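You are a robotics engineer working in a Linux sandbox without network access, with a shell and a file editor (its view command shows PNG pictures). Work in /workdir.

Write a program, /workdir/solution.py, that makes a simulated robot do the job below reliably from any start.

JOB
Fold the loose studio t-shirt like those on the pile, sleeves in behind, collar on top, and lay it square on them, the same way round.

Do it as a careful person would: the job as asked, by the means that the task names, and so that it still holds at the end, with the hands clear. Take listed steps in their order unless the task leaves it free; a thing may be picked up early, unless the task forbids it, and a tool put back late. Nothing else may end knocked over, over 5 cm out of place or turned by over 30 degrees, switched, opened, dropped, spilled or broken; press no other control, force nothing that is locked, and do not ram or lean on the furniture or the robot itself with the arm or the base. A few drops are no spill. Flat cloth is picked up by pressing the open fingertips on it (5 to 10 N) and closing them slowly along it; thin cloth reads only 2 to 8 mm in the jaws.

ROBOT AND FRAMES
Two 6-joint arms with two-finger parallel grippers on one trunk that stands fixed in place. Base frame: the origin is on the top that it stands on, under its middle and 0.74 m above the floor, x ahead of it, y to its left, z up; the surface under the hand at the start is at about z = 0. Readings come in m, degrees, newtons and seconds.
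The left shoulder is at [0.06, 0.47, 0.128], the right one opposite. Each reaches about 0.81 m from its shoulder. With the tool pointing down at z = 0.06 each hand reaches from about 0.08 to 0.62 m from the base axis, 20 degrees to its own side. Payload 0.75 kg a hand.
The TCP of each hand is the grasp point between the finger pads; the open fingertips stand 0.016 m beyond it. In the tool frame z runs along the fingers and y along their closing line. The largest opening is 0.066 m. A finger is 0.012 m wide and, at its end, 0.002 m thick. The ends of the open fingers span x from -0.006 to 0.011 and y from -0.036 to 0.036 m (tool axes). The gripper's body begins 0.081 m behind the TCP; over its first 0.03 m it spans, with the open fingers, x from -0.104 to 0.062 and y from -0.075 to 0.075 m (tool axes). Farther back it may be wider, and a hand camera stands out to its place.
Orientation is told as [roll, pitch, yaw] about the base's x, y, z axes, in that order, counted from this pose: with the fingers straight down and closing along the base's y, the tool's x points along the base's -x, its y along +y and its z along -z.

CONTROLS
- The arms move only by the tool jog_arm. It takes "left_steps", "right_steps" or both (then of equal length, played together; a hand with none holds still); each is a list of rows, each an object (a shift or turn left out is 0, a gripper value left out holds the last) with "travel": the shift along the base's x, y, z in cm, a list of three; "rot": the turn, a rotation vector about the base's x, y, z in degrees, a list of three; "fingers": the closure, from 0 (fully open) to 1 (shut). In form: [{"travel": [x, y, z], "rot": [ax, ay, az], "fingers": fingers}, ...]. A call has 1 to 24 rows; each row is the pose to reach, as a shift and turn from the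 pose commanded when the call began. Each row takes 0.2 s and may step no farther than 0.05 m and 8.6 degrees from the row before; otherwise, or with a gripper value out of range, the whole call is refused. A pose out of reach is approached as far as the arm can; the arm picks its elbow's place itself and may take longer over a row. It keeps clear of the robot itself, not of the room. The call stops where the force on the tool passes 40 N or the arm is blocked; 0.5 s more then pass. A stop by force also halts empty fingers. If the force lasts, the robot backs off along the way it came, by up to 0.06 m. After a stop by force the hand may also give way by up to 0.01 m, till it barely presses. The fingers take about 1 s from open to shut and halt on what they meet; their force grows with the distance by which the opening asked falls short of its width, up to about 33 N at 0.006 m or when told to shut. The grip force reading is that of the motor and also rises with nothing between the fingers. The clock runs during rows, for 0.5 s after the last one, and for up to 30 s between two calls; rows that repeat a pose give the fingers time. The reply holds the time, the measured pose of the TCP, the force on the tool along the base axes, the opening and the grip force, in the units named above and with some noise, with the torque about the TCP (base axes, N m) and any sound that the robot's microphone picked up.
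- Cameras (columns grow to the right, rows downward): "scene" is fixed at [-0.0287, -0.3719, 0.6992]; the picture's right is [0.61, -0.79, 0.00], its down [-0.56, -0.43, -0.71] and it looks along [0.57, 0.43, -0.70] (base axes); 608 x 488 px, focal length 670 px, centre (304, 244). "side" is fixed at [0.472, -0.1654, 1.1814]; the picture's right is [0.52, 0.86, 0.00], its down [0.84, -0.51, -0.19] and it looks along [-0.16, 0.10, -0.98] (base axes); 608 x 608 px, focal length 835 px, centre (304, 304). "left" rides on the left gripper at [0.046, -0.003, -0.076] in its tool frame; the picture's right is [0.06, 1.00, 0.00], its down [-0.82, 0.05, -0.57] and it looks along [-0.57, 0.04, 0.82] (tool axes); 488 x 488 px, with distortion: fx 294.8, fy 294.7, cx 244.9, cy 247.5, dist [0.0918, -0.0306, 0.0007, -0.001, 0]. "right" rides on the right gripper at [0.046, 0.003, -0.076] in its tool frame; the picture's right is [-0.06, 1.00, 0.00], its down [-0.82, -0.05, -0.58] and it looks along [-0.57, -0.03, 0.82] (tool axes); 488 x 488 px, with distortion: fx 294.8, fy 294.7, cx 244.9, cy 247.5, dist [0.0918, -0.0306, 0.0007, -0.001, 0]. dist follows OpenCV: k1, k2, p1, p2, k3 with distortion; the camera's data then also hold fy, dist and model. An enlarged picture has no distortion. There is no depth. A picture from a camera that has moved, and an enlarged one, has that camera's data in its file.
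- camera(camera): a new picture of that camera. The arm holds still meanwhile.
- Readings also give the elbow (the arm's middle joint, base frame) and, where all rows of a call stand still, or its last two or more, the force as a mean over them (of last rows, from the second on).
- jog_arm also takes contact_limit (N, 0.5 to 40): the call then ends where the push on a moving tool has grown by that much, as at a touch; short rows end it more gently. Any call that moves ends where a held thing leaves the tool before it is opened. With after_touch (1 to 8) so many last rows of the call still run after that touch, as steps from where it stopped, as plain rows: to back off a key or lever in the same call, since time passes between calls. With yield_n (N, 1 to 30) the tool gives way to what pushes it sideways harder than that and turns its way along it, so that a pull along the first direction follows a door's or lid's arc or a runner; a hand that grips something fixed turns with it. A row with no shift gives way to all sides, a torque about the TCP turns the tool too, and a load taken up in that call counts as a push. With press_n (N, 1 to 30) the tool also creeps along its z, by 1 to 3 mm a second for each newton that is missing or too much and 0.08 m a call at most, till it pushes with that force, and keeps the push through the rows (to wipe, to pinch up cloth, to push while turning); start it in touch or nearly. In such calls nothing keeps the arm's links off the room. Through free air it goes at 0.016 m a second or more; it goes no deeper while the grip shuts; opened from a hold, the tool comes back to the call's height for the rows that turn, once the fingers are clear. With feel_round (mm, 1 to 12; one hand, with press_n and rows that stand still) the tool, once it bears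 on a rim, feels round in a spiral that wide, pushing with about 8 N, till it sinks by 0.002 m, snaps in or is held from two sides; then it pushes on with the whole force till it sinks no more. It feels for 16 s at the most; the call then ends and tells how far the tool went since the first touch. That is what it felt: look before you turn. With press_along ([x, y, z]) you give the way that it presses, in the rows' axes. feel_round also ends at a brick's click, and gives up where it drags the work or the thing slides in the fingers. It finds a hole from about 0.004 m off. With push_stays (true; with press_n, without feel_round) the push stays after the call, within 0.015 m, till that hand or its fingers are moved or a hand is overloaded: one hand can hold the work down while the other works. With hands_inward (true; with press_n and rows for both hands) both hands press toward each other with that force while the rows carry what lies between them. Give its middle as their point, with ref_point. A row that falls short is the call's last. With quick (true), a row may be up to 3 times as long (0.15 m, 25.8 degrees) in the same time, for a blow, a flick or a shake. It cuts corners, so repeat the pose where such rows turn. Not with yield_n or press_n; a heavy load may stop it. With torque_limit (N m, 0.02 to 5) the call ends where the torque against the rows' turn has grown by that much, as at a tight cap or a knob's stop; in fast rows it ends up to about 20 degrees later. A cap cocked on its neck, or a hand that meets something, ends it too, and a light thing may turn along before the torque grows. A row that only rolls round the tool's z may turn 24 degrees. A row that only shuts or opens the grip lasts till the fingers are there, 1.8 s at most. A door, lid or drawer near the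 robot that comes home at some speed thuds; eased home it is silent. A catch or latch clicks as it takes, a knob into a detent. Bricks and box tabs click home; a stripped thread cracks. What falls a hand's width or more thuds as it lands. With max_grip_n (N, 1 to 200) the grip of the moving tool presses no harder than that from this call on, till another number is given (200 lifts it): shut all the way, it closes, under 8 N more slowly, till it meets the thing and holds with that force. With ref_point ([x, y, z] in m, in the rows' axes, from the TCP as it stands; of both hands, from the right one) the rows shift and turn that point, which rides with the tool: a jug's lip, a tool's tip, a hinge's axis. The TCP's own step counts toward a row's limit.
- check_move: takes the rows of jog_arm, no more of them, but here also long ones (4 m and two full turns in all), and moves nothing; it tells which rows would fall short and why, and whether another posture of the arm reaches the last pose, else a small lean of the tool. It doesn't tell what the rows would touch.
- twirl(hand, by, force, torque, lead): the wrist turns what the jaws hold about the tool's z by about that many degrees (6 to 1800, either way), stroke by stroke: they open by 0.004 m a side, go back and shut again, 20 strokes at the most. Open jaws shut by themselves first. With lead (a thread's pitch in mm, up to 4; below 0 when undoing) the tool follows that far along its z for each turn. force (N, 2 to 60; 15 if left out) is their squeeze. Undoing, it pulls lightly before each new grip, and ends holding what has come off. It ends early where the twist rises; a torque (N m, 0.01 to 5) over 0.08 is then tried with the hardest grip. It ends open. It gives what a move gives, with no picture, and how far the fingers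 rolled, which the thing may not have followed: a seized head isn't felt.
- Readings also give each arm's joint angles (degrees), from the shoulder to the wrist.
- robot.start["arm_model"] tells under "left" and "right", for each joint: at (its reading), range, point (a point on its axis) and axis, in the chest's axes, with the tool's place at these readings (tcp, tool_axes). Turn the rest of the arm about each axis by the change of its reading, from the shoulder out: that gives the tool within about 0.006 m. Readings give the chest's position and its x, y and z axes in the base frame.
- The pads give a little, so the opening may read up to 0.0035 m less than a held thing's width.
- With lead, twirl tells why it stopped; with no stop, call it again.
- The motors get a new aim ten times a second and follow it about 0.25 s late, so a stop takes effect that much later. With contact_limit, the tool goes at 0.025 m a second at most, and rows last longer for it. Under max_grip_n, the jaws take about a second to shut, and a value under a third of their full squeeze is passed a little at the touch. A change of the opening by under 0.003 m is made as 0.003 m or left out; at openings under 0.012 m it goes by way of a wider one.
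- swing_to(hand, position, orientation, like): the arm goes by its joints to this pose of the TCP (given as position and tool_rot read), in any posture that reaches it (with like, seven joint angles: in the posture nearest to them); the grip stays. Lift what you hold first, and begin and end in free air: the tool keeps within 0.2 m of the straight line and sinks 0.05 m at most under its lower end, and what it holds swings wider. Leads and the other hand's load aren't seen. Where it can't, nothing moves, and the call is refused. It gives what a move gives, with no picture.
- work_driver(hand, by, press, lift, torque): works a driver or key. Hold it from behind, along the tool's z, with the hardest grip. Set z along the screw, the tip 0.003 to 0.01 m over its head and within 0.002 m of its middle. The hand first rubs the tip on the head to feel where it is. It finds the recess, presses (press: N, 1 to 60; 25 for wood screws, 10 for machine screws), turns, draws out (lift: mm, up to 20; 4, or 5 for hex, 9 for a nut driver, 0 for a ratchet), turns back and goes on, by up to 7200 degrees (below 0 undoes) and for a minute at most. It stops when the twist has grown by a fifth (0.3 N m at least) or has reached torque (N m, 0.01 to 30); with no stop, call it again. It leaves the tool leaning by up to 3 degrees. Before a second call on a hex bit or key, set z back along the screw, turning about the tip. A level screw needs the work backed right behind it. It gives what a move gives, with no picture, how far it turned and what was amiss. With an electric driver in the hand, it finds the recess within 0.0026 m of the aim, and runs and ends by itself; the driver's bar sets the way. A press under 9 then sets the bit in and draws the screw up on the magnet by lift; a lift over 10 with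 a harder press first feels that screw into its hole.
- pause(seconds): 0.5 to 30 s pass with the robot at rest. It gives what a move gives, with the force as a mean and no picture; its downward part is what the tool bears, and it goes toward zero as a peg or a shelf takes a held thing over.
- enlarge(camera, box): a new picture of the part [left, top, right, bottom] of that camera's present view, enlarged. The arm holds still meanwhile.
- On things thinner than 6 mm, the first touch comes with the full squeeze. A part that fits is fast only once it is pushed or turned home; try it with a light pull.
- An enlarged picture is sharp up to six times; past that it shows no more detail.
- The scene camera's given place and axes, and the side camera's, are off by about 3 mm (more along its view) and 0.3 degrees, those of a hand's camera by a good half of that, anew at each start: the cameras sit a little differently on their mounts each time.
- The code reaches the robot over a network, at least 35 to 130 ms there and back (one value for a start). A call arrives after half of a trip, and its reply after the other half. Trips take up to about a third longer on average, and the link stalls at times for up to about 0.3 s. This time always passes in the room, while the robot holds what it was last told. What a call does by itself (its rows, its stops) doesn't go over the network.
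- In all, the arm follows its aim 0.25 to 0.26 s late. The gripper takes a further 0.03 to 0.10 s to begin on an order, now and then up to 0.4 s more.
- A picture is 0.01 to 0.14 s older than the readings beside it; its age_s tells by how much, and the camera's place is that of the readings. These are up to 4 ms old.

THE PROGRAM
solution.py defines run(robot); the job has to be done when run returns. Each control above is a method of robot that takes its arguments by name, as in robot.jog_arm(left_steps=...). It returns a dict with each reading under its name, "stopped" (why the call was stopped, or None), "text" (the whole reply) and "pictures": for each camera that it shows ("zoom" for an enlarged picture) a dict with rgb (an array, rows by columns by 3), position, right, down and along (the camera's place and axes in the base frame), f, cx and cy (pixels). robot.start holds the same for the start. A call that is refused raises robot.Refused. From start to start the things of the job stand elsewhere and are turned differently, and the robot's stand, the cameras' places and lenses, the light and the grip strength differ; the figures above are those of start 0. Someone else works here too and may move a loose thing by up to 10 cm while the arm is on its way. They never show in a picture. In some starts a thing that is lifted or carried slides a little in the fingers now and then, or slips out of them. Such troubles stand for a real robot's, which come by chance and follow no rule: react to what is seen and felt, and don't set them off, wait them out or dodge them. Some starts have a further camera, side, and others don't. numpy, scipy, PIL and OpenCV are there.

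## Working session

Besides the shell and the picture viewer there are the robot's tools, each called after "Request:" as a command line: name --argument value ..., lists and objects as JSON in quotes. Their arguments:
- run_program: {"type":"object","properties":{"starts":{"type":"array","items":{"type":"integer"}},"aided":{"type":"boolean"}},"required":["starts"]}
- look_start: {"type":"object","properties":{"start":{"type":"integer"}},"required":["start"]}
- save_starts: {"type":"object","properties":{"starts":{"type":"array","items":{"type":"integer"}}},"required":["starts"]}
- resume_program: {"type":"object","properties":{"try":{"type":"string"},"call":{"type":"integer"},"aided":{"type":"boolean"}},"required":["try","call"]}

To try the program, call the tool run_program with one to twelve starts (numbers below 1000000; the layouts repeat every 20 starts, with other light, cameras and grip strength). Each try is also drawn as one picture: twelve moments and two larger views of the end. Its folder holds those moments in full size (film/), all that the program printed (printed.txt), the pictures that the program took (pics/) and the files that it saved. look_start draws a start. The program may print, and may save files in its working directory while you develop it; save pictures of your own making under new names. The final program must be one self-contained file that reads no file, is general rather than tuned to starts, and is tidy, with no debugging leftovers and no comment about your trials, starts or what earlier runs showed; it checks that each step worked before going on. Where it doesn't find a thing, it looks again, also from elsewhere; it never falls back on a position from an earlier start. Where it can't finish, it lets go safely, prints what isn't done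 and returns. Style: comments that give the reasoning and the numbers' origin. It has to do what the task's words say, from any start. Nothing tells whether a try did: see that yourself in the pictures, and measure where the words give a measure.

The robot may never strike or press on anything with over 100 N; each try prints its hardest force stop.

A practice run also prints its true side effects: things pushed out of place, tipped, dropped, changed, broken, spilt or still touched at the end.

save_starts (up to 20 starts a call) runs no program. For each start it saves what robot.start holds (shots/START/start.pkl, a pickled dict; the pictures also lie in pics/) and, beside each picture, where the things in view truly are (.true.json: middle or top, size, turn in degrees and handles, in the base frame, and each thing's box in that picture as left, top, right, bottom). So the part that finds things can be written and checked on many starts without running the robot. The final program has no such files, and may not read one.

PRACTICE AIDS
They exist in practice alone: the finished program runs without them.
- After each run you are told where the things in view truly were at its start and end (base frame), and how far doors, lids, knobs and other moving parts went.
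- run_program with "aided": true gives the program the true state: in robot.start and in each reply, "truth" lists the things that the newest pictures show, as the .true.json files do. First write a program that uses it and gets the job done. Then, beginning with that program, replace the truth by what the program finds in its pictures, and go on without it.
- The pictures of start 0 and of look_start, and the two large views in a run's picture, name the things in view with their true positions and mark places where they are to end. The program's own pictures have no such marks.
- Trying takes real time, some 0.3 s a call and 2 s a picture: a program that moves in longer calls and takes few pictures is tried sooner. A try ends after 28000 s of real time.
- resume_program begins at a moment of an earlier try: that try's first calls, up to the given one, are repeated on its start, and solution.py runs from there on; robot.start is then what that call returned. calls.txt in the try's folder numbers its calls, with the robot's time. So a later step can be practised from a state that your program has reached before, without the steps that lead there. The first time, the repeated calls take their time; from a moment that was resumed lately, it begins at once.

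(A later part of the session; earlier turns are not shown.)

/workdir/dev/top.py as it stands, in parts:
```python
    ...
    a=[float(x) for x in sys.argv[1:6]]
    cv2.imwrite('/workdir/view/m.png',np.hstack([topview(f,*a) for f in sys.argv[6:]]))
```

Request:
run_program --starts '[1,19,13,11,16,8,15,17]' --aided true

```text
start 1: the program ran to its end; ended at 52 s after 36 calls; force stops 0; side effects: none; picture: runs/007_start1/film.png
truly, at the start (base frame, m): blue studio t-shirt middle [0.427, -0.1, 0.002], its own corners (two of the hem, then the upper outer ends) [[0.212, 0.036, 0.002], [0.233, -0.264, 0.003], [0.544, -0.322, 0.003], [0.512, 0.137, 0.003]], the middle of its top edge [0.607, -0.087, 0.002], 100% lying open; folded blue t-shirt middle [0.249, 0.219, 0.03], turned -107.0 degrees; folded blue t-shirt middle [0.249, 0.21, 0.01], turned -110.0 degrees
truly, at the end (base frame, m): blue studio t-shirt middle [0.33, -0.041, 0.012], its own corners (two of the hem, then the upper outer ends) [[0.428, 0.059, 0.002], [0.399, -0.134, 0.002], [0.328, -0.184, 0.001], [0.349, 0.045, 0.005]], the middle of its top edge [0.424, -0.048, 0.006], 40% lying open; folded blue t-shirt middle [0.249, 0.219, 0.03], turned -107.0 degrees; folded blue t-shirt middle [0.249, 0.21, 0.01], turned -110.0 degrees
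variant A
pinch left [ 0.2322 -0.0231] dyaw 0 lean 0 margin 0.044
pinch right [0.5734 0.0007] dyaw 5 lean 44 margin -0.001
[near] t=4.1 left p=[ 0.2318 -0.0238  0.0287] err=[-0. -1. -1.] w=0.0499 right p=[ 0.5625 -0.0021  0.0248] err=[ 0. -1. -1.] w=0.0499
[pinched] t=8.4 left err=[ 0. -2.  2.] w=0.004 gf=27.1 right err=[5. 3. 4.] w=0.0033 gf=33.2
[hang] t=11.4 left p=[ 0.1435 -0.0566  0.3166] err=[  5.  -7. -21.] w=0.004 right p=[ 0.479  -0.0443  0.3079] err=[  4.   7. -31.] w=0.0033
[pre] t=13.4 left p=[ 0.1366 -0.1516  0.2423] err=[-1.  8. 20.] w=0.004 right p=[ 0.4725 -0.1627  0.2377] err=[-2. -2. 14.] w=0.0033
[rev] t=14.4 left p=[ 0.1387 -0.1838  0.1999] err=[1. 1. 2.] w=0.004 right p=[ 0.4733 -0.1898  0.1992] err=[-2. -4.  0.] w=0.0033
[mid] t=16.7 left p=[ 0.1332 -0.0495  0.0517] err=[ -5.   0. -16.] w=0.004 right p=[ 0.4709 -0.0557  0.0804] err=[-4. -5. 12.] w=0.0033
[down] t=17.9 left p=[ 0.1366 -0.0193  0.0314] err=[-1. -1.  1.] w=0.004 right p=[ 0.4742 -0.0205  0.0322] err=[-1. -2.  0.] w=0.0033
strip top 0.03 open 0.61 corners (168 99 16) (-190 99 15) (-201 -92 7) (153 -97 12) own (-191 82 2) (-197 -48 2) (81 -7 1) (114 -7 3) neck (182 4 2)
left margin 0.028
right margin 0.116
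[near] t=27.1 left p=[ 0.4896 -0.0055  0.0231] err=[-0.  2. -4.] w=0.0499 right p=[ 0.488  -0.166   0.0238] err=[-2. -1. -3.] w=0.0506
[pinched] t=36.0 left err=[ 4. -3.  8.] w=0.0029 gf=10.8 right err=[2. 2. 7.] w=0.0026 gf=15.1
[lift] t=37.1 left p=[ 0.4845 -0.0016  0.0336] err=[ -6.   3. -26.] w=0.0026 right p=[ 0.4848 -0.1688  0.043 ] err=[ -5.  -1. -17.] w=0.0024
[hang] t=39.8 left p=[0.4311 0.0273 0.4089] err=[11. -4. 19.] w=0.0026 right p=[ 0.4283 -0.132   0.4119] err=[ 8. -0. 22.] w=0.0024
[pre] t=42.2 left p=[0.2578 0.0329 0.2384] err=[-2.  1. -2.] w=0.0026 right p=[ 0.2605 -0.1312  0.2329] err=[ 1.  1. -7.] w=0.0024
[rev] t=43.2 left p=[0.2239 0.0344 0.1994] err=[-1.  3. -1.] w=0.0026 right p=[ 0.2247 -0.132   0.2012] err=[-0. -0.  1.] w=0.0024
[mid] t=45.2 left p=[0.3515 0.034  0.1211] err=[-9.  2. 11.] w=0.0026 right p=[ 0.351  -0.1347  0.1151] err=[-9. -3.  5.] w=0.0024
[down] t=46.7 left p=[0.4048 0.0309 0.035 ] err=[-0. -1.  0.] w=0.0026 right p=[ 0.404  -0.1309  0.0345] err=[-1.  1. -1.] w=0.0024
packet top 0.046 open 0.4 corners (-78 137 8) (-85 -97 17) (79 -115 9) (100 120 2) own (98 109 2) (69 -84 2) (-2 -134 1) (19 95 5) neck (94 2 6)

start 19: the program ran to its end; ended at 58 s after 36 calls; force stops 0; side effects: none; picture: runs/007_start19/film.png
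truly, at the start (base frame, m): blue studio t-shirt middle [0.433, -0.141, 0.002], its own corners (two of the hem, then the upper outer ends) [[0.216, -0.007, 0.002], [0.241, -0.307, 0.002], [0.552, -0.362, 0.003], [0.515, 0.097, 0.003]], the middle of its top edge [0.612, -0.126, 0.002], 100% lying open; folded blue t-shirt middle [0.299, 0.262, 0.03], turned -84.0 degrees; folded blue t-shirt middle [0.306, 0.259, 0.01], turned -87.0 degrees
truly, at the end (base frame, m): blue studio t-shirt middle [0.303, -0.048, 0.013], its own corners (two of the hem, then the upper outer ends) [[0.345, 0.014, 0.001], [0.351, -0.13, 0.006], [0.311, -0.135, 0.021], [0.288, 0.116, 0.001]], the middle of its top edge [0.429, -0.05, 0.002], 48% lying open; folded blue t-shirt middle [0.299, 0.262, 0.03], turned -84.0 degrees; folded blue t-shirt middle [0.306, 0.259, 0.01], turned -87.0 degrees
variant B
pinch left [ 0.2371 -0.066 ] dyaw 0 lean 0 margin 0.003
pinch right [ 0.578  -0.0382] dyaw 0 lean 40 margin 0.009
[near] t=3.9 left p=[ 0.2379 -0.0665  0.0296] err=[ 1. -1. -0.] w=0.05 right p=[ 0.5675 -0.0393  0.0257] err=[-0. -0. -1.] w=0.05
[pinched] t=8.8 left err=[ 1. -1.  1.] w=0.0038 gf=26.2 right err=[3. 3. 6.] w=0.0034 gf=29.9
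[hang] t=11.8 left p=[ 0.1422 -0.0586  0.321 ] err=[  4.  -9. -16.] w=0.0034 right p=[ 0.4782 -0.0452  0.3144] err=[  2.   5. -26.] w=0.0032
[pre] t=13.6 left p=[ 0.136  -0.1498  0.2393] err=[-2. 10. 18.] w=0.0034 right p=[ 0.4729 -0.1623  0.2373] err=[-3. -2. 12.] w=0.0032
[rev] t=14.6 left p=[ 0.1388 -0.185   0.199 ] err=[1. 0. 3.] w=0.0032 right p=[ 0.4755 -0.1863  0.2014] err=[-0. -1.  1.] w=0.0032
[mid] t=17.1 left p=[ 0.1348 -0.0492  0.0495] err=[ -3.   1. -17.] w=0.0032 right p=[ 0.4713 -0.0587  0.0809] err=[-4. -9. 10.] w=0.0032
[down] t=18.4 left p=[ 0.1376 -0.018   0.0326] err=[-0.  0.  3.] w=0.0032 right p=[ 0.4755 -0.017   0.0331] err=[-0.  1. -1.] w=0.0032
strip top 0.023 open 0.65 corners (175 95 15) (-185 100 5) (-197 -86 11) (165 -109 9) own (-183 56 2) (-187 -45 2) (87 -6 1) (113 -13 1) neck (190 -5 2)
left margin 0.017
right margin 0.111
[near] t=31.9 left p=[ 0.4985 -0.013   0.0236] err=[ 1.  3. -3.] w=0.0499 right p=[ 0.494  -0.1753  0.0224] err=[-4. -2. -4.] w=0.0502
[pinched] t=41.0 left err=[ 2. -4.  7.] w=0.0022 gf=32.8 right err=[2. 2. 6.] w=0.0032 gf=32.8
[lift] t=42.2 left p=[ 0.495  -0.0117  0.0353] err=[ -3.   2. -25.] w=0.0022 right p=[ 0.491  -0.1787  0.0413] err=[ -7.  -2. -19.] w=0.0031
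[hang] t=44.8 left p=[0.4719 0.0274 0.3421] err=[12. -4.  2.] w=0.002 right p=[ 0.4702 -0.1312  0.3586] err=[10.  1. 19.] w=0.0031
[pre] t=47.9 left p=[0.216  0.0332 0.2556] err=[-4.  1. 16.] w=0.002 right p=[ 0.2205 -0.1304  0.2381] err=[ 0.  1. -2.] w=0.0031
[rev] t=48.9 left p=[0.2199 0.0348 0.2148] err=[-5.  3. 15.] w=0.002 right p=[ 0.2202 -0.1326  0.21  ] err=[-5. -1. 10.] w=0.0031
[mid] t=51.1 left p=[0.356  0.0348 0.1039] err=[-4.  3. -6.] w=0.002 right p=[ 0.3559 -0.1328  0.1031] err=[-4. -1. -7.] w=0.0031
[down] t=52.4 left p=[0.404  0.0316 0.0345] err=[-1. -0. -1.] w=0.002 right p=[ 0.4038 -0.1322  0.0348] err=[-1. -0. -0.] w=0.0031
packet top 0.05 open 0.48 corners (50 126 9) (-91 137 4) (-77 -138 7) (57 -128 7) own (15 64 1) (21 -80 6) (-19 -85 21) (-42 166 1) neck (99 0 2)

start 13: the program ran to its end; ended at 53 s after 33 calls; force stops 0; side effects: none; picture: runs/007_start13/film.png
truly, at the start (base frame, m): blue studio t-shirt middle [0.398, -0.153, 0.002], its own corners (two of the hem, then the upper outer ends) [[0.187, -0.01, 0.002], [0.199, -0.311, 0.002], [0.507, -0.379, 0.003], [0.49, 0.081, 0.003]], the middle of its top edge [0.578, -0.146, 0.002], 100% lying open; folded blue t-shirt middle [0.223, 0.242, 0.03], turned -113.0 degrees; folded blue t-shirt middle [0.222, 0.233, 0.01], turned -116.0 degrees
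truly, at the end (base frame, m): blue studio t-shirt middle [0.3, -0.052, 0.013], its own corners (two of the hem, then the upper outer ends) [[0.364, 0.045, 0.004], [0.353, -0.122, 0.012], [0.345, -0.142, 0.001], [0.338, -0.035, 0.005]], the middle of its top edge [0.417, -0.035, 0.002], 40% lying open; folded blue t-shirt middle [0.223, 0.242, 0.03], turned -113.0 degrees; folded blue t-shirt middle [0.222, 0.233, 0.01], turned -116.0 degrees
variant C
pinch left [ 0.2056 -0.07  ] dyaw 0 lean 0 margin 0.008
pinch right [ 0.5473 -0.0569] dyaw 0 lean 28 margin 0.010
[near] t=3.5 left p=[ 0.2069 -0.073   0.0359] err=[ 1. -3.  6.] w=0.05 right p=[ 0.5388 -0.0561  0.0272] err=[-1.  1. -1.] w=0.05
[pinched] t=9.4 left err=[ 1. -5.  1.] w=0.0034 gf=19.4 right err=[1. 3. 4.] w=0.0036 gf=26.6
[hang] t=12.3 left p=[ 0.1442 -0.0567  0.3154] err=[  6.  -7. -20.] w=0.0034 right p=[ 0.4824 -0.0427  0.3117] err=[  4.   7. -27.] w=0.0036
[pre] t=14.1 left p=[ 0.1339 -0.1507  0.2415] err=[-4.  9. 21.] w=0.0032 right p=[ 0.476  -0.1642  0.2339] err=[-2. -4. 10.] w=0.0036
[rev] t=15.1 left p=[ 0.1362 -0.1862  0.1972] err=[-2. -1.  1.] w=0.0032 right p=[ 0.4764 -0.1848  0.1981] err=[-2.  0. -1.] w=0.0036
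[mid] t=17.5 left p=[ 0.1376 -0.0481  0.0459] err=[ -0.   2. -20.] w=0.0032 right p=[ 0.4745 -0.0589  0.081 ] err=[-4. -9. 12.] w=0.0036
[down] t=18.7 left p=[ 0.1371 -0.0174  0.031 ] err=[-1.  1.  2.] w=0.0032 right p=[ 0.4796 -0.0165  0.0314] err=[ 1.  2. -0.] w=0.0036
strip top 0.026 open 0.63 corners (178 91 13) (-185 96 26) (-194 -89 2) (166 -92 9) own (-183 72 2) (-189 -54 2) (87 5 1) (109 5 1) neck (188 3 2)
left margin 0.150
right margin 0.184
[near] t=31.3 left p=[ 0.3048 -0.0194  0.0277] err=[-3.  1. -4.] w=0.0596 right p=[ 0.3059 -0.1536  0.0292] err=[-2. -0. -2.] w=0.0604
[pinched] t=40.5 left err=[-1. -3. -1.] w=0.0064 gf=22.2 right err=[-0.  3.  4.] w=0.008 gf=4.2
[lift] t=42.0 left p=[ 0.2999 -0.0145  0.0403] err=[ -8.   3. -20.] w=0.0062 right p=[ 0.3019 -0.1586  0.0564] err=[-6. -2. -4.] w=0.0046
[hang] t=44.2 left p=[0.4528 0.0156 0.2141] err=[ 3. -4. 14.] w=0.0062 right p=[ 0.4507 -0.117   0.2049] err=[1. 2. 5.] w=0.0046
[mid] t=46.0 left p=[0.3356 0.02   0.1477] err=[  6.   1. -12.] w=0.0062 right p=[ 0.3358 -0.1208  0.1549] err=[ 6. -1. -5.] w=0.0046
[down] t=48.0 left p=[0.2395 0.0202 0.0626] err=[-1.  1. 23.] w=0.0062 right p=[ 0.2398 -0.1189  0.0535] err=[-0.  0. 13.] w=0.0048
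packet top 0.052 open 0.4 corners (-105 98 20) (-111 -99 30) (39 -141 5) (68 105 15) own (34 95 4) (23 -72 12) (15 -92 1) (8 15 5) neck (87 15 2)

start 11: the program ran to its end; ended at 52 s after 33 calls; force stops 0; side effects: none; picture: runs/007_start11/film.png
truly, at the start (base frame, m): blue studio t-shirt middle [0.427, -0.15, 0.002], its own corners (two of the hem, then the upper outer ends) [[0.212, -0.014, 0.002], [0.233, -0.314, 0.003], [0.544, -0.372, 0.003], [0.512, 0.087, 0.003]], the middle of its top edge [0.607, -0.137, 0.002], 100% lying open; folded blue t-shirt middle [0.325, 0.23, 0.03], turned -65.0 degrees; folded blue t-shirt middle [0.332, 0.229, 0.01], turned -67.0 degrees
truly, at the end (base frame, m): blue studio t-shirt middle [0.207, -0.058, 0.015], its own corners (two of the hem, then the upper outer ends) [[0.16, -0.003, 0.001], [0.206, -0.117, 0.001], [0.218, -0.077, 0.014], [0.254, -0.032, 0.001]], the middle of its top edge [0.328, -0.065, 0.002], 37% lying open; folded blue t-shirt middle [0.325, 0.23, 0.03], turned -65.0 degrees; folded blue t-shirt middle [0.332, 0.229, 0.01], turned -67.0 degrees
variant D
pinch left [ 0.2322 -0.0731] dyaw 0 lean 4 margin 0.001
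pinch right [ 0.5734 -0.0493] dyaw 0 lean 36 margin 0.009
[near] t=4.0 left p=[ 0.2311 -0.0743  0.0355] err=[ 0. -1.  6.] w=0.0499 right p=[ 0.5636 -0.05    0.0267] err=[-0. -0. -0.] w=0.0499
[pinched] t=12.3 left err=[ 1. -3. -1.] w=0.0067 gf=5.0 right err=[3. 1. 7.] w=0.0035 gf=24.1
[hang] t=15.4 left p=[ 0.1398 -0.0567  0.3193] err=[  3.  -7. -14.] w=0.0066 right p=[ 0.4793 -0.0399  0.32  ] err=[  3.  10. -22.] w=0.0034
[pre] t=17.1 left p=[ 0.1356 -0.1528  0.2382] err=[-1.  7. 20.] w=0.0064 right p=[ 0.4739 -0.1659  0.2375] err=[-3. -6. 11.] w=0.0034
[rev] t=18.2 left p=[ 0.136  -0.1825  0.1896] err=[-1.  3. -4.] w=0.0062 right p=[ 0.4749 -0.1855  0.2016] err=[-2. -1. -0.] w=0.0034
[mid] t=20.6 left p=[ 0.1346 -0.0489  0.0506] err=[ -2.   1. -13.] w=0.0062 right p=[ 0.4719 -0.0572  0.0832] err=[-5. -7. 11.] w=0.0034
[down] t=21.7 left p=[ 0.1359 -0.019   0.0294] err=[-1. -1.  3.] w=0.0062 right p=[ 0.4761 -0.0177  0.0348] err=[-0.  0. -0.] w=0.0034
strip top 0.027 open 0.66 corners (160 101 1) (-196 79 13) (-193 -103 2) (171 -100 10) own (-191 43 2) (-186 -69 2) (79 -10 1) (112 -14 1) neck (189 6 2)
left margin 0.152
right margin 0.186
[near] t=30.0 left p=[ 0.3081 -0.0177  0.0308] err=[-1. -0. -1.] w=0.0598 right p=[ 0.3074 -0.1512  0.0289] err=[-2. -1. -2.] w=0.0603
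[pinched] t=38.7 left err=[-3. -3.  6.] w=0.007 gf=21.8 right err=[ 3.  1. -2.] w=0.0075 gf=3.0
[lift] t=40.3 left p=[ 0.304 -0.011  0.047] err=[ -5.   4. -13.] w=0.007 right p=[ 0.3016 -0.1553  0.0517] err=[-7. -2. -8.] w=0.0043
[hang] t=42.5 left p=[0.4731 0.0162 0.1337] err=[ 3. -3. 14.] w=0.007 right p=[ 0.4725 -0.1177  0.1257] err=[2. 2. 6.] w=0.0043
[mid] t=44.3 left p=[0.3152 0.0205 0.1094] err=[  5.   1. -11.] w=0.007 right p=[ 0.3129 -0.1185  0.1146] err=[ 3.  1. -5.] w=0.0043
[down] t=46.5 left p=[0.1593 0.0173 0.0598] err=[-1. -2. 20.] w=0.007 right p=[ 0.161  -0.12    0.0552] err=[ 1. -1. 15.] w=0.0043
packet top 0.055 open 0.37 corners (-27 107 11) (-202 78 37) (-182 -131 16) (-28 -119 9) own (-170 47 1) (-124 -67 1) (-112 -27 14) (-76 18 1) neck (-2 -15 2)

start 16: the program ran to its end; ended at 64 s after 36 calls; force stops 0; side effects: none; picture: runs/007_start16/film.png
truly, at the start (base frame, m): blue studio t-shirt middle [0.35, -0.132, 0.002], its own corners (two of the hem, then the upper outer ends) [[0.133, 0.002, 0.002], [0.158, -0.298, 0.002], [0.469, -0.353, 0.003], [0.432, 0.106, 0.003]], the middle of its top edge [0.529, -0.117, 0.002], 100% lying open; folded blue t-shirt middle [0.325, 0.286, 0.03], turned -68.0 degrees; folded blue t-shirt middle [0.332, 0.287, 0.01], turned -70.0 degrees
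truly, at the end (base frame, m): blue studio t-shirt middle [0.321, -0.046, 0.013], its own corners (two of the hem, then the upper outer ends) [[0.379, 0.042, 0.002], [0.408, -0.138, 0.002], [0.32, -0.142, 0.009], [0.295, 0.103, 0.001]], the middle of its top edge [0.42, -0.048, 0.005], 41% lying open; folded blue t-shirt middle [0.325, 0.286, 0.03], turned -68.0 degrees; folded blue t-shirt middle [0.332, 0.287, 0.01], turned -70.0 degrees
variant A
pinch left [ 0.1541 -0.057 ] dyaw 0 lean 0 margin 0.031
pinch right [ 0.495  -0.0292] dyaw 0 lean 20 margin 0.005
[near] t=4.0 left p=[ 0.1524 -0.0582  0.031 ] err=[-2. -1.  1.] w=0.0499 right p=[ 0.4895 -0.0265  0.0276] err=[-0.  3. -1.] w=0.0499
[pinched] t=13.7 left err=[-1. -2.  6.] w=0.0043 gf=32.6 right err=[4. 5. 5.] w=0.0048 gf=4.8
[hang] t=16.7 left p=[ 0.1422 -0.0573  0.3228] err=[  4.  -7. -19.] w=0.0043 right p=[ 0.4825 -0.043   0.314 ] err=[  2.   7. -26.] w=0.0043
[pre] t=18.6 left p=[ 0.1346 -0.1509  0.2446] err=[-3.  9. 18.] w=0.0043 right p=[ 0.4809 -0.1601  0.2388] err=[ 0. -0. 14.] w=0.0043
[rev] t=19.7 left p=[ 0.1368 -0.1834  0.2074] err=[-1.  2.  6.] w=0.0043 right p=[ 0.48   -0.1887  0.198 ] err=[-1. -4. -2.] w=0.0043
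[mid] t=22.1 left p=[ 0.1356 -0.0492  0.0502] err=[ -2.   1. -21.] w=0.0041 right p=[ 0.4752 -0.0581  0.0844] err=[-5. -8. 15.] w=0.0043
[down] t=23.3 left p=[ 0.1379 -0.0194  0.0366] err=[-0. -1.  2.] w=0.0043 right p=[ 0.4806 -0.0189  0.0308] err=[ 0. -1. -2.] w=0.0043
strip top 0.032 open 0.63 corners (173 87 14) (-193 77 6) (-196 -106 11) (168 -98 7) own (-191 34 2) (-193 -77 2) (71 -2 1) (102 -8 1) neck (188 -4 2)
left margin 0.019
right margin 0.113
[near] t=32.3 left p=[ 0.4957 -0.0147  0.0273] err=[-0.  1.  0.] w=0.0502 right p=[ 0.4952 -0.1752  0.0233] err=[-1. -2. -4.] w=0.0499
[pinched] t=41.8 left err=[ 4. -3. 12.] w=0.0024 gf=13.4 right err=[3. 2. 8.] w=0.0031 gf=29.9
[lift] t=43.1 left p=[ 0.4916 -0.0095  0.0328] err=[ -4.   3. -27.] w=0.0024 right p=[ 0.4905 -0.1767  0.0413] err=[ -6.  -1. -19.] w=0.0031
[hang] t=46.0 left p=[0.4346 0.0233 0.3935] err=[15. -8.  4.] w=0.0024 right p=[ 0.432  -0.1314  0.4099] err=[12.  0. 20.] w=0.0031
[pre] t=48.6 left p=[0.2548 0.0357 0.2541] err=[-5.  4. 14.] w=0.0024 right p=[ 0.2593 -0.1306  0.237 ] err=[-1.  1. -3.] w=0.0031
[rev] t=49.8 left p=[0.2239 0.0337 0.1985] err=[-1.  2. -2.] w=0.0024 right p=[ 0.2226 -0.1334  0.2016] err=[-2. -2.  2.] w=0.0031
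[mid] t=52.0 left p=[0.3528 0.0352 0.1207] err=[-7.  3. 11.] w=0.0024 right p=[ 0.3513 -0.1351  0.1128] err=[-9. -3.  3.] w=0.0031
[down] t=53.6 left p=[0.401  0.032  0.0365] err=[-4.  0.  1.] w=0.0024 right p=[ 0.4036 -0.1293  0.0357] err=[-1.  2.  1.] w=0.0031
packet top 0.046 open 0.41 corners (68 119 3) (-47 162 7) (-67 -150 13) (83 -111 2) own (49 92 2) (78 -88 2) (-10 -92 9) (-35 153 1) neck (90 2 5)

start 8: the program ran to its end; ended at 58 s after 36 calls; force stops 0; side effects: none; picture: runs/007_start8/film.png
truly, at the start (base frame, m): blue studio t-shirt middle [0.369, -0.095, 0.002], its own corners (two of the hem, then the upper outer ends) [[0.148, 0.03, 0.002], [0.183, -0.269, 0.002], [0.496, -0.312, 0.003], [0.442, 0.145, 0.003]], the middle of its top edge [0.548, -0.074, 0.002], 100% lying open; folded blue t-shirt middle [0.274, 0.321, 0.03], turned -95.0 degrees; folded blue t-shirt middle [0.279, 0.314, 0.01], turned -97.0 degrees
truly, at the end (base frame, m): blue studio t-shirt middle [0.309, -0.048, 0.009], its own corners (two of the hem, then the upper outer ends) [[0.347, 0.066, 0.002], [0.335, -0.097, 0.002], [0.323, -0.135, 0.008], [0.34, 0.041, 0.014]], the middle of its top edge [0.436, -0.054, 0.002], 51% lying open; folded blue t-shirt middle [0.274, 0.321, 0.03], turned -95.0 degrees; folded blue t-shirt middle [0.279, 0.314, 0.01], turned -97.0 degrees
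variant B
pinch left [ 0.1709 -0.0282] dyaw 0 lean 0 margin 0.056
pinch right [0.5105 0.0117] dyaw 0 lean 36 margin 0.006
[near] t=3.8 left p=[ 0.1697 -0.0284  0.0278] err=[-1. -0. -2.] w=0.0499 right p=[0.5005 0.0103 0.0266] err=[-1. -0. -0.] w=0.0499
[pinched] t=7.9 left err=[-1. -2.  0.] w=0.0038 gf=23.3 right err=[3. 5. 5.] w=0.0035 gf=28.7
[hang] t=10.9 left p=[ 0.1417 -0.0561  0.3195] err=[  4.  -6. -16.] w=0.0038 right p=[ 0.4792 -0.0444  0.3154] err=[  3.   6. -25.] w=0.0035
[pre] t=12.9 left p=[ 0.1361 -0.1514  0.2401] err=[-2.  9. 20.] w=0.0038 right p=[ 0.4744 -0.1641  0.2338] err=[-2. -4.  9.] w=0.0035
[rev] t=13.9 left p=[ 0.1373 -0.1854  0.1949] err=[-1. -0. -0.] w=0.0038 right p=[ 0.4759 -0.1861  0.2004] err=[-1. -1.  0.] w=0.0035
[mid] t=16.4 left p=[ 0.1357 -0.0486  0.0494] err=[ -2.   1. -16.] w=0.0038 right p=[ 0.4723 -0.0569  0.0814] err=[-4. -7. 11.] w=0.0035
[down] t=17.6 left p=[ 0.1377 -0.0178  0.0314] err=[-0.  0.  3.] w=0.0038 right p=[ 0.4778 -0.0164  0.0329] err=[ 1.  2. -0.] w=0.0035
strip top 0.022 open 0.65 corners (168 103 12) (-189 105 9) (-197 -102 7) (169 -90 8) own (-191 75 2) (-195 -69 2) (86 20 2) (105 1 2) neck (185 6 2)
left margin 0.027
right margin 0.112
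[near] t=26.6 left p=[ 0.493  -0.0038  0.0245] err=[ 0.  1. -2.] w=0.0499 right p=[ 0.4926 -0.1638  0.0279] err=[-0. -1.  1.] w=0.0506
[pinched] t=40.1 left err=[ 1. -5.  9.] w=0.0083 gf=3.7 right err=[ 3.  4. 13.] w=0.0077 gf=3.9
[lift] t=41.9 left p=[ 0.4888 -0.0005  0.0362] err=[ -4.   2. -24.] w=0.0029 right p=[ 0.4892 -0.1663  0.043 ] err=[ -4.  -1. -17.] w=0.0035
[hang] t=44.4 left p=[0.4736 0.0271 0.3377] err=[14. -5. -2.] w=0.0029 right p=[ 0.4669 -0.1307  0.3566] err=[ 7.  1. 17.] w=0.0035
[pre] t=47.5 left p=[0.2151 0.0343 0.2576] err=[-5.  3. 18.] w=0.0029 right p=[ 0.22   -0.1324  0.24  ] err=[-0. -1.  0.] w=0.0035
[rev] t=48.6 left p=[0.2204 0.0353 0.2159] err=[-5.  4. 16.] w=0.0029 right p=[ 0.2216 -0.133   0.2097] err=[-3. -1. 10.] w=0.0035
[mid] t=50.8 left p=[0.3566 0.0334 0.1026] err=[-3.  2. -7.] w=0.0029 right p=[ 0.3536 -0.1327  0.1063] err=[-6. -1. -4.] w=0.0035
[down] t=52.1 left p=[0.4048 0.0304 0.0341] err=[-0. -1. -1.] w=0.0029 right p=[ 0.4052 -0.1321  0.035 ] err=[ 0. -0.  0.] w=0.0035
packet top 0.036 open 0.51 corners (-110 144 12) (-109 -131 9) (63 -131 10) (78 114 2) own (17 116 2) (5 -47 2) (-7 -85 8) (10 91 14) neck (106 -4 2)

start 15: the program ran to its end; ended at 46 s after 33 calls; force stops 0; side effects: none; picture: runs/007_start15/film.png
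truly, at the start (base frame, m): blue studio t-shirt middle [0.349, -0.095, 0.002], its own corners (two of the hem, then the upper outer ends) [[0.143, 0.054, 0.002], [0.145, -0.247, 0.002], [0.452, -0.324, 0.003], [0.448, 0.136, 0.003]], the middle of its top edge [0.529, -0.093, 0.002], 100% lying open; folded blue t-shirt middle [0.355, 0.353, 0.03], turned -117.0 degrees; folded blue t-shirt middle [0.352, 0.344, 0.01], turned -119.0 degrees
truly, at the end (base frame, m): blue studio t-shirt middle [0.291, -0.051, 0.012], its own corners (two of the hem, then the upper outer ends) [[0.337, 0.027, 0.005], [0.342, -0.135, 0.005], [0.353, -0.117, 0.002], [0.365, 0.001, 0.004]], the middle of its top edge [0.415, -0.038, 0.002], 42% lying open; folded blue t-shirt middle [0.355, 0.353, 0.03], turned -117.0 degrees; folded blue t-shirt middle [0.352, 0.344, 0.01], turned -119.0 degrees
variant C
pinch left [ 0.1593 -0.0064] dyaw 0 lean 0 margin 0.079
pinch right [ 0.5013 -0.0037] dyaw 0 lean 32 margin 0.005
[near] t=3.6 left p=[ 0.1593 -0.0061  0.0295] err=[ 0.  0. -1.] w=0.0499 right p=[ 0.4939 -0.0038  0.0256] err=[ 1. -0. -2.] w=0.0499
[pinched] t=8.1 left err=[ 0. -1. -1.] w=0.0033 gf=33.6 right err=[4. 5. 4.] w=0.0035 gf=21.4
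[hang] t=11.3 left p=[ 0.1417 -0.0548  0.3198] err=[  4.  -5. -15.] w=0.0031 right p=[ 0.4801 -0.0422  0.3112] err=[  3.   8. -28.] w=0.0033
[pre] t=13.2 left p=[ 0.1357 -0.1536  0.24  ] err=[-2.  6. 21.] w=0.0031 right p=[ 0.4734 -0.1623  0.2361] err=[-4. -2. 12.] w=0.0033
[rev] t=14.3 left p=[ 0.1387 -0.1838  0.194 ] err=[ 1.  1. -0.] w=0.0031 right p=[ 0.4772 -0.1862  0.1992] err=[-0. -1. -0.] w=0.0033
[mid] t=16.7 left p=[ 0.1346 -0.0509  0.046 ] err=[ -3.  -1. -18.] w=0.0029 right p=[ 0.4742 -0.0589  0.0804] err=[-3. -9. 11.] w=0.0033
[down] t=18.0 left p=[ 0.1375 -0.0166  0.0307] err=[-1.  1.  3.] w=0.0029 right p=[ 0.4774 -0.0164  0.0321] err=[-0.  2. -0.] w=0.0033
strip top 0.033 open 0.64 corners (181 78 22) (-192 95 4) (-194 -96 2) (168 -95 8) own (-189 54 2) (-190 -62 2) (88 7 1) (120 -2 1) neck (189 8 2)
left margin 0.154
right margin 0.188
[near] t=27.8 left p=[ 0.3076 -0.0137  0.0282] err=[-1.  2. -3.] w=0.0601 right p=[ 0.3052 -0.1498  0.0297] err=[-4. -1. -2.] w=0.0605
[pinched] t=32.6 left err=[-1. -3.  6.] w=0.0062 gf=25.4 right err=[1. 2. 3.] w=0.0042 gf=32.8
[lift] t=33.9 left p=[ 0.3037 -0.0097  0.042 ] err=[ -5.   3. -18.] w=0.0059 right p=[ 0.3027 -0.1551  0.05  ] err=[ -6.  -4. -10.] w=0.004
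[hang] t=36.2 left p=[0.4518 0.0163 0.2131] err=[ 2. -3. 13.] w=0.0059 right p=[ 0.4533 -0.1185  0.2092] err=[3. 1. 9.] w=0.0042
[mid] t=38.1 left p=[0.3354 0.0201 0.1507] err=[ 5.  1. -9.] w=0.0059 right p=[ 0.3336 -0.1182  0.1526] err=[ 4.  1. -7.] w=0.0042
[down] t=40.0 left p=[0.2404 0.0201 0.0617] err=[ 0.  1. 22.] w=0.0059 right p=[ 0.2396 -0.1189  0.0563] err=[-0.  0. 16.] w=0.0042
packet top 0.049 open 0.42 corners (36 140 10) (-128 86 22) (-116 -115 2) (65 -102 15) own (7 77 5) (12 -85 5) (23 -67 2) (35 51 4) neck (85 12 2)

start 17: the program ran to its end; ended at 44 s after 33 calls; force stops 0; side effects: none; picture: runs/007_start17/film.png
truly, at the start (base frame, m): blue studio t-shirt middle [0.423, -0.089, 0.002], its own corners (two of the hem, then the upper outer ends) [[0.201, 0.035, 0.002], [0.237, -0.263, 0.002], [0.551, -0.306, 0.003], [0.495, 0.151, 0.003]], the middle of its top edge [0.602, -0.068, 0.002], 100% lying open; folded blue t-shirt middle [0.307, 0.305, 0.03], turned -94.0 degrees; folded blue t-shirt middle [0.312, 0.298, 0.01], turned -96.0 degrees
truly, at the end (base frame, m): blue studio t-shirt middle [0.213, -0.057, 0.013], its own corners (two of the hem, then the upper outer ends) [[0.196, 0.013, 0.001], [0.202, -0.119, 0.001], [0.243, -0.08, 0.014], [0.272, -0.056, 0.001]], the middle of its top edge [0.331, -0.06, 0.002], 38% lying open; folded blue t-shirt middle [0.307, 0.305, 0.03], turned -94.0 degrees; folded blue t-shirt middle [0.312, 0.298, 0.01], turned -96.0 degrees
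variant D
pinch left [ 0.224  -0.0227] dyaw 0 lean 0 margin 0.047
pinch right [0.5635 0.0186] dyaw 10 lean 44 margin 0.004
[near] t=3.8 left p=[ 0.2229 -0.0217  0.0298] err=[-1.  1. -0.] w=0.0499 right p=[0.5531 0.0157 0.0253] err=[ 0.  0. -0.] w=0.0499
[pinched] t=7.6 left err=[-0.  0.  0.] w=0.0029 gf=33.2 right err=[4. 6. 6.] w=0.0036 gf=32.7
[hang] t=10.6 left p=[ 0.1413 -0.0562  0.3181] err=[  3.  -6. -17.] w=0.0029 right p=[ 0.4784 -0.0446  0.3121] err=[  3.   7. -29.] w=0.0034
[pre] t=12.6 left p=[ 0.1366 -0.1541  0.2375] err=[-1.  6. 17.] w=0.0029 right p=[ 0.4716 -0.166   0.241 ] err=[-3. -4. 15.] w=0.0034
[rev] t=13.6 left p=[ 0.1394 -0.1835  0.2023] err=[1. 2. 7.] w=0.0029 right p=[ 0.476  -0.1873  0.2023] err=[ 1. -0.  1.] w=0.0034
[mid] t=16.0 left p=[ 0.1335 -0.0484  0.0467] err=[ -5.   2. -19.] w=0.0029 right p=[ 0.4701 -0.0607  0.0802] err=[-5. -9.  9.] w=0.0034
[down] t=17.2 left p=[ 0.1378 -0.0159  0.031 ] err=[-0.  2.  3.] w=0.0029 right p=[ 0.4747 -0.0189  0.0347] err=[-0.  1.  0.] w=0.0034
strip top 0.023 open 0.66 corners (176 93 19) (-188 89 13) (-194 -105 8) (163 -107 7) own (-183 45 2) (-190 -72 2) (91 -11 1) (114 -18 1) neck (187 5 2)
left margin 0.152
right margin 0.184
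[near] t=26.5 left p=[ 0.3056 -0.0194  0.0321] err=[-1. -1.  1.] w=0.06 right p=[ 0.3054 -0.1509  0.0309] err=[-2.  0. -0.] w=0.0605
[pinched] t=31.2 left err=[-2. -3.  3.] w=0.006 gf=32.9 right err=[ 0.  2. -1.] w=0.0036 gf=32.8
[lift] t=32.4 left p=[ 0.2999 -0.0138  0.0478] err=[ -7.   2. -12.] w=0.006 right p=[ 0.2988 -0.1559  0.0531] err=[-8. -2. -7.] w=0.0036
[hang] t=34.6 left p=[0.473  0.0181 0.1324] err=[ 3. -1. 12.] w=0.006 right p=[ 0.4711 -0.1193  0.1268] err=[1. 0. 7.] w=0.0036
[mid] t=36.4 left p=[0.3167 0.0204 0.1122] err=[ 7.  1. -8.] w=0.006 right p=[ 0.3172 -0.1183  0.1156] err=[ 7.  1. -4.] w=0.0036
[down] t=38.5 left p=[0.1607 0.0189 0.0588] err=[ 1. -0. 19.] w=0.006 right p=[ 0.1601 -0.1175  0.0541] err=[ 0.  2. 14.] w=0.0036
packet top 0.043 open 0.38 corners (-13 101 14) (-194 86 21) (-190 -119 20) (-25 -122 10) own (-134 63 1) (-128 -69 1) (-87 -30 14) (-58 -6 1) neck (1 -10 2)
```

```bash
cd /workdir; for d in runs/007*; do echo $d $(stat -c %y $d/printed.txt | cut -c12-19); grep -E "variant|^strip|^packet|pinched|STOP|reach|Error" $d/printed.txt | cut -c1-250; done
```

```text
runs/007_start1 15:15:57
variant A
[pinched] t=8.4 left err=[ 0. -2.  2.] w=0.004 gf=27.1 right err=[5. 3. 4.] w=0.0033 gf=33.2
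strip top 0.03 open 0.61 corners (168 99 16) (-190 99 15) (-201 -92 7) (153 -97 12) own (-191 82 2) (-197 -48 2) (81 -7 1) (114 -7 3) neck (182 4 2)
[pinched] t=36.0 left err=[ 4. -3.  8.] w=0.0029 gf=10.8 right err=[2. 2. 7.] w=0.0026 gf=15.1
packet top 0.046 open 0.4 corners (-78 137 8) (-85 -97 17) (79 -115 9) (100 120 2) own (98 109 2) (69 -84 2) (-2 -134 1) (19 95 5) neck (94 2 6)
runs/007_start11 15:16:26
variant D
[pinched] t=12.3 left err=[ 1. -3. -1.] w=0.0067 gf=5.0 right err=[3. 1. 7.] w=0.0035 gf=24.1
strip top 0.027 open 0.66 corners (160 101 1) (-196 79 13) (-193 -103 2) (171 -100 10) own (-191 43 2) (-186 -69 2) (79 -10 1) (112 -14 1) neck (189 6 2)
[pinched] t=38.7 left err=[-3. -3.  6.] w=0.007 gf=21.8 right err=[ 3.  1. -2.] w=0.0075 gf=3.0
packet top 0.055 open 0.37 corners (-27 107 11) (-202 78 37) (-182 -131 16) (-28 -119 9) own (-170 47 1) (-124 -67 1) (-112 -27 14) (-76 18 1) neck (-2 -15 2)
runs/007_start13 15:16:42
variant C
[pinched] t=9.4 left err=[ 1. -5.  1.] w=0.0034 gf=19.4 right err=[1. 3. 4.] w=0.0036 gf=26.6
strip top 0.026 open 0.63 corners (178 91 13) (-185 96 26) (-194 -89 2) (166 -92 9) own (-183 72 2) (-189 -54 2) (87 5 1) (109 5 1) neck (188 3 2)
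[pinched] t=40.5 left err=[-1. -3. -1.] w=0.0064 gf=22.2 right err=[-0.  3.  4.] w=0.008 gf=4.2
packet top 0.052 open 0.4 corners (-105 98 20) (-111 -99 30) (39 -141 5) (68 105 15) own (34 95 4) (23 -72 12) (15 -92 1) (8 15 5) neck (87 15 2)
runs/007_start15 15:15:43
variant C
[pinched] t=8.1 left err=[ 0. -1. -1.] w=0.0033 gf=33.6 right err=[4. 5. 4.] w=0.0035 gf=21.4
strip top 0.033 open 0.64 corners (181 78 22) (-192 95 4) (-194 -96 2) (168 -95 8) own (-189 54 2) (-190 -62 2) (88 7 1) (120 -2 1) neck (189 8 2)
[pinched] t=32.6 left err=[-1. -3.  6.] w=0.0062 gf=25.4 right err=[1. 2. 3.] w=0.0042 gf=32.8
packet top 0.049 open 0.42 corners (36 140 10) (-128 86 22) (-116 -115 2) (65 -102 15) own (7 77 5) (12 -85 5) (23 -67 2) (35 51 4) neck (85 12 2)
runs/007_start16 15:16:58
variant A
[pinched] t=13.7 left err=[-1. -2.  6.] w=0.0043 gf=32.6 right err=[4. 5. 5.] w=0.0048 gf=4.8
strip top 0.032 open 0.63 corners (173 87 14) (-193 77 6) (-196 -106 11) (168 -98 7) own (-191 34 2) (-193 -77 2) (71 -2 1) (102 -8 1) neck (188 -4 2)
[pinched] t=41.8 left err=[ 4. -3. 12.] w=0.0024 gf=13.4 right err=[3. 2. 8.] w=0.0031 gf=29.9
packet top 0.046 open 0.41 corners (68 119 3) (-47 162 7) (-67 -150 13) (83 -111 2) own (49 92 2) (78 -88 2) (-10 -92 9) (-35 153 1) neck (90 2 5)
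runs/007_start17 15:15:37
variant D
[pinched] t=7.6 left err=[-0.  0.  0.] w=0.0029 gf=33.2 right err=[4. 6. 6.] w=0.0036 gf=32.7
strip top 0.023 open 0.66 corners (176 93 19) (-188 89 13) (-194 -105 8) (163 -107 7) own (-183 45 2) (-190 -72 2) (91 -11 1) (114 -18 1) neck (187 5 2)
[pinched] t=31.2 left err=[-2. -3.  3.] w=0.006 gf=32.9 right err=[ 0.  2. -1.] w=0.0036 gf=32.8
packet top 0.043 open 0.38 corners (-13 101 14) (-194 86 21) (-190 -119 20) (-25 -122 10) own (-134 63 1) (-128 -69 1) (-87 -30 14) (-58 -6 1) neck (1 -10 2)
runs/007_start19 15:16:33
variant B
[pinched] t=8.8 left err=[ 1. -1.  1.] w=0.0038 gf=26.2 right err=[3. 3. 6.] w=0.0034 gf=29.9
strip top 0.023 open 0.65 corners (175 95 15) (-185 100 5) (-197 -86 11) (165 -109 9) own (-183 56 2) (-187 -45 2) (87 -6 1) (113 -13 1) neck (190 -5 2)
[pinched] t=41.0 left err=[ 2. -4.  7.] w=0.0022 gf=32.8 right err=[2. 2. 6.] w=0.0032 gf=32.8
packet top 0.05 open 0.48 corners (50 126 9) (-91 137 4) (-77 -138 7) (57 -128 7) own (15 64 1) (21 -80 6) (-19 -85 21) (-42 166 1) neck (99 0 2)
runs/007_start8 15:16:49
variant B
[pinched] t=7.9 left err=[-1. -2.  0.] w=0.0038 gf=23.3 right err=[3. 5. 5.] w=0.0035 gf=28.7
strip top 0.022 open 0.65 corners (168 103 12) (-189 105 9) (-197 -102 7) (169 -90 8) own (-191 75 2) (-195 -69 2) (86 20 2) (105 1 2) neck (185 6 2)
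[pinched] t=40.1 left err=[ 1. -5.  9.] w=0.0083 gf=3.7 right err=[ 3.  4. 13.] w=0.0077 gf=3.9
packet top 0.036 open 0.51 corners (-110 144 12) (-109 -131 9) (63 -131 10) (78 114 2) own (17 116 2) (5 -47 2) (-7 -85 8) (10 91 14) neck (106 -4 2)
```

```bash
cd /workdir/dev; cat > grid.py <<'E'
# grid.py runprefix size cols gain pattern-index specs: cam:k (k-th picture of that camera after the start; negative from the end)
import sys,glob,cv2,numpy as np,os
pre=sys.argv[1]; size=int(sys.argv[2]); starts=sys.argv[3].split(','); specs=sys.argv[4:]
rows=[]
for s in starts:
    run=f'/workdir/runs/{pre}_start{s}'; row=[]
    for sp in specs:
        cam,k=sp.split(':'); fs=[f for f in sorted(glob.glob(f'{run}/pics/*_{cam}.png')) if not os.path.basename(f).startswith('000')]
        c=np.zeros((size,size,3),np.uint8)
        try:
            im=cv2.imread(fs[int(k)]); h,w=im.shape[:2]; q=size/max(h,w)
            im=cv2.resize(im,(int(w*q),int(h*q)),interpolation=cv2.INTER_AREA); im=np.clip(im*1.3,0,255).astype(np.uint8); c[:im.shape[0],:im.shape[1]]=im
            cv2.putText(c,s+' '+os.path.basename(fs[int(k)])[:-4],(4,14),0,0.45,(0,0,255),1)
        except IndexError: pass
        row.append(c)
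    rows.append(np.hstack(row))
cv2.imwrite('/workdir/view/m.png',np.vstack(rows))
E
python3 grid.py 007 330 1,19,13,11,17 side:0 scene:0 scene:1 left:-1 right:-1 side:-1
```

```text
(no output)
```

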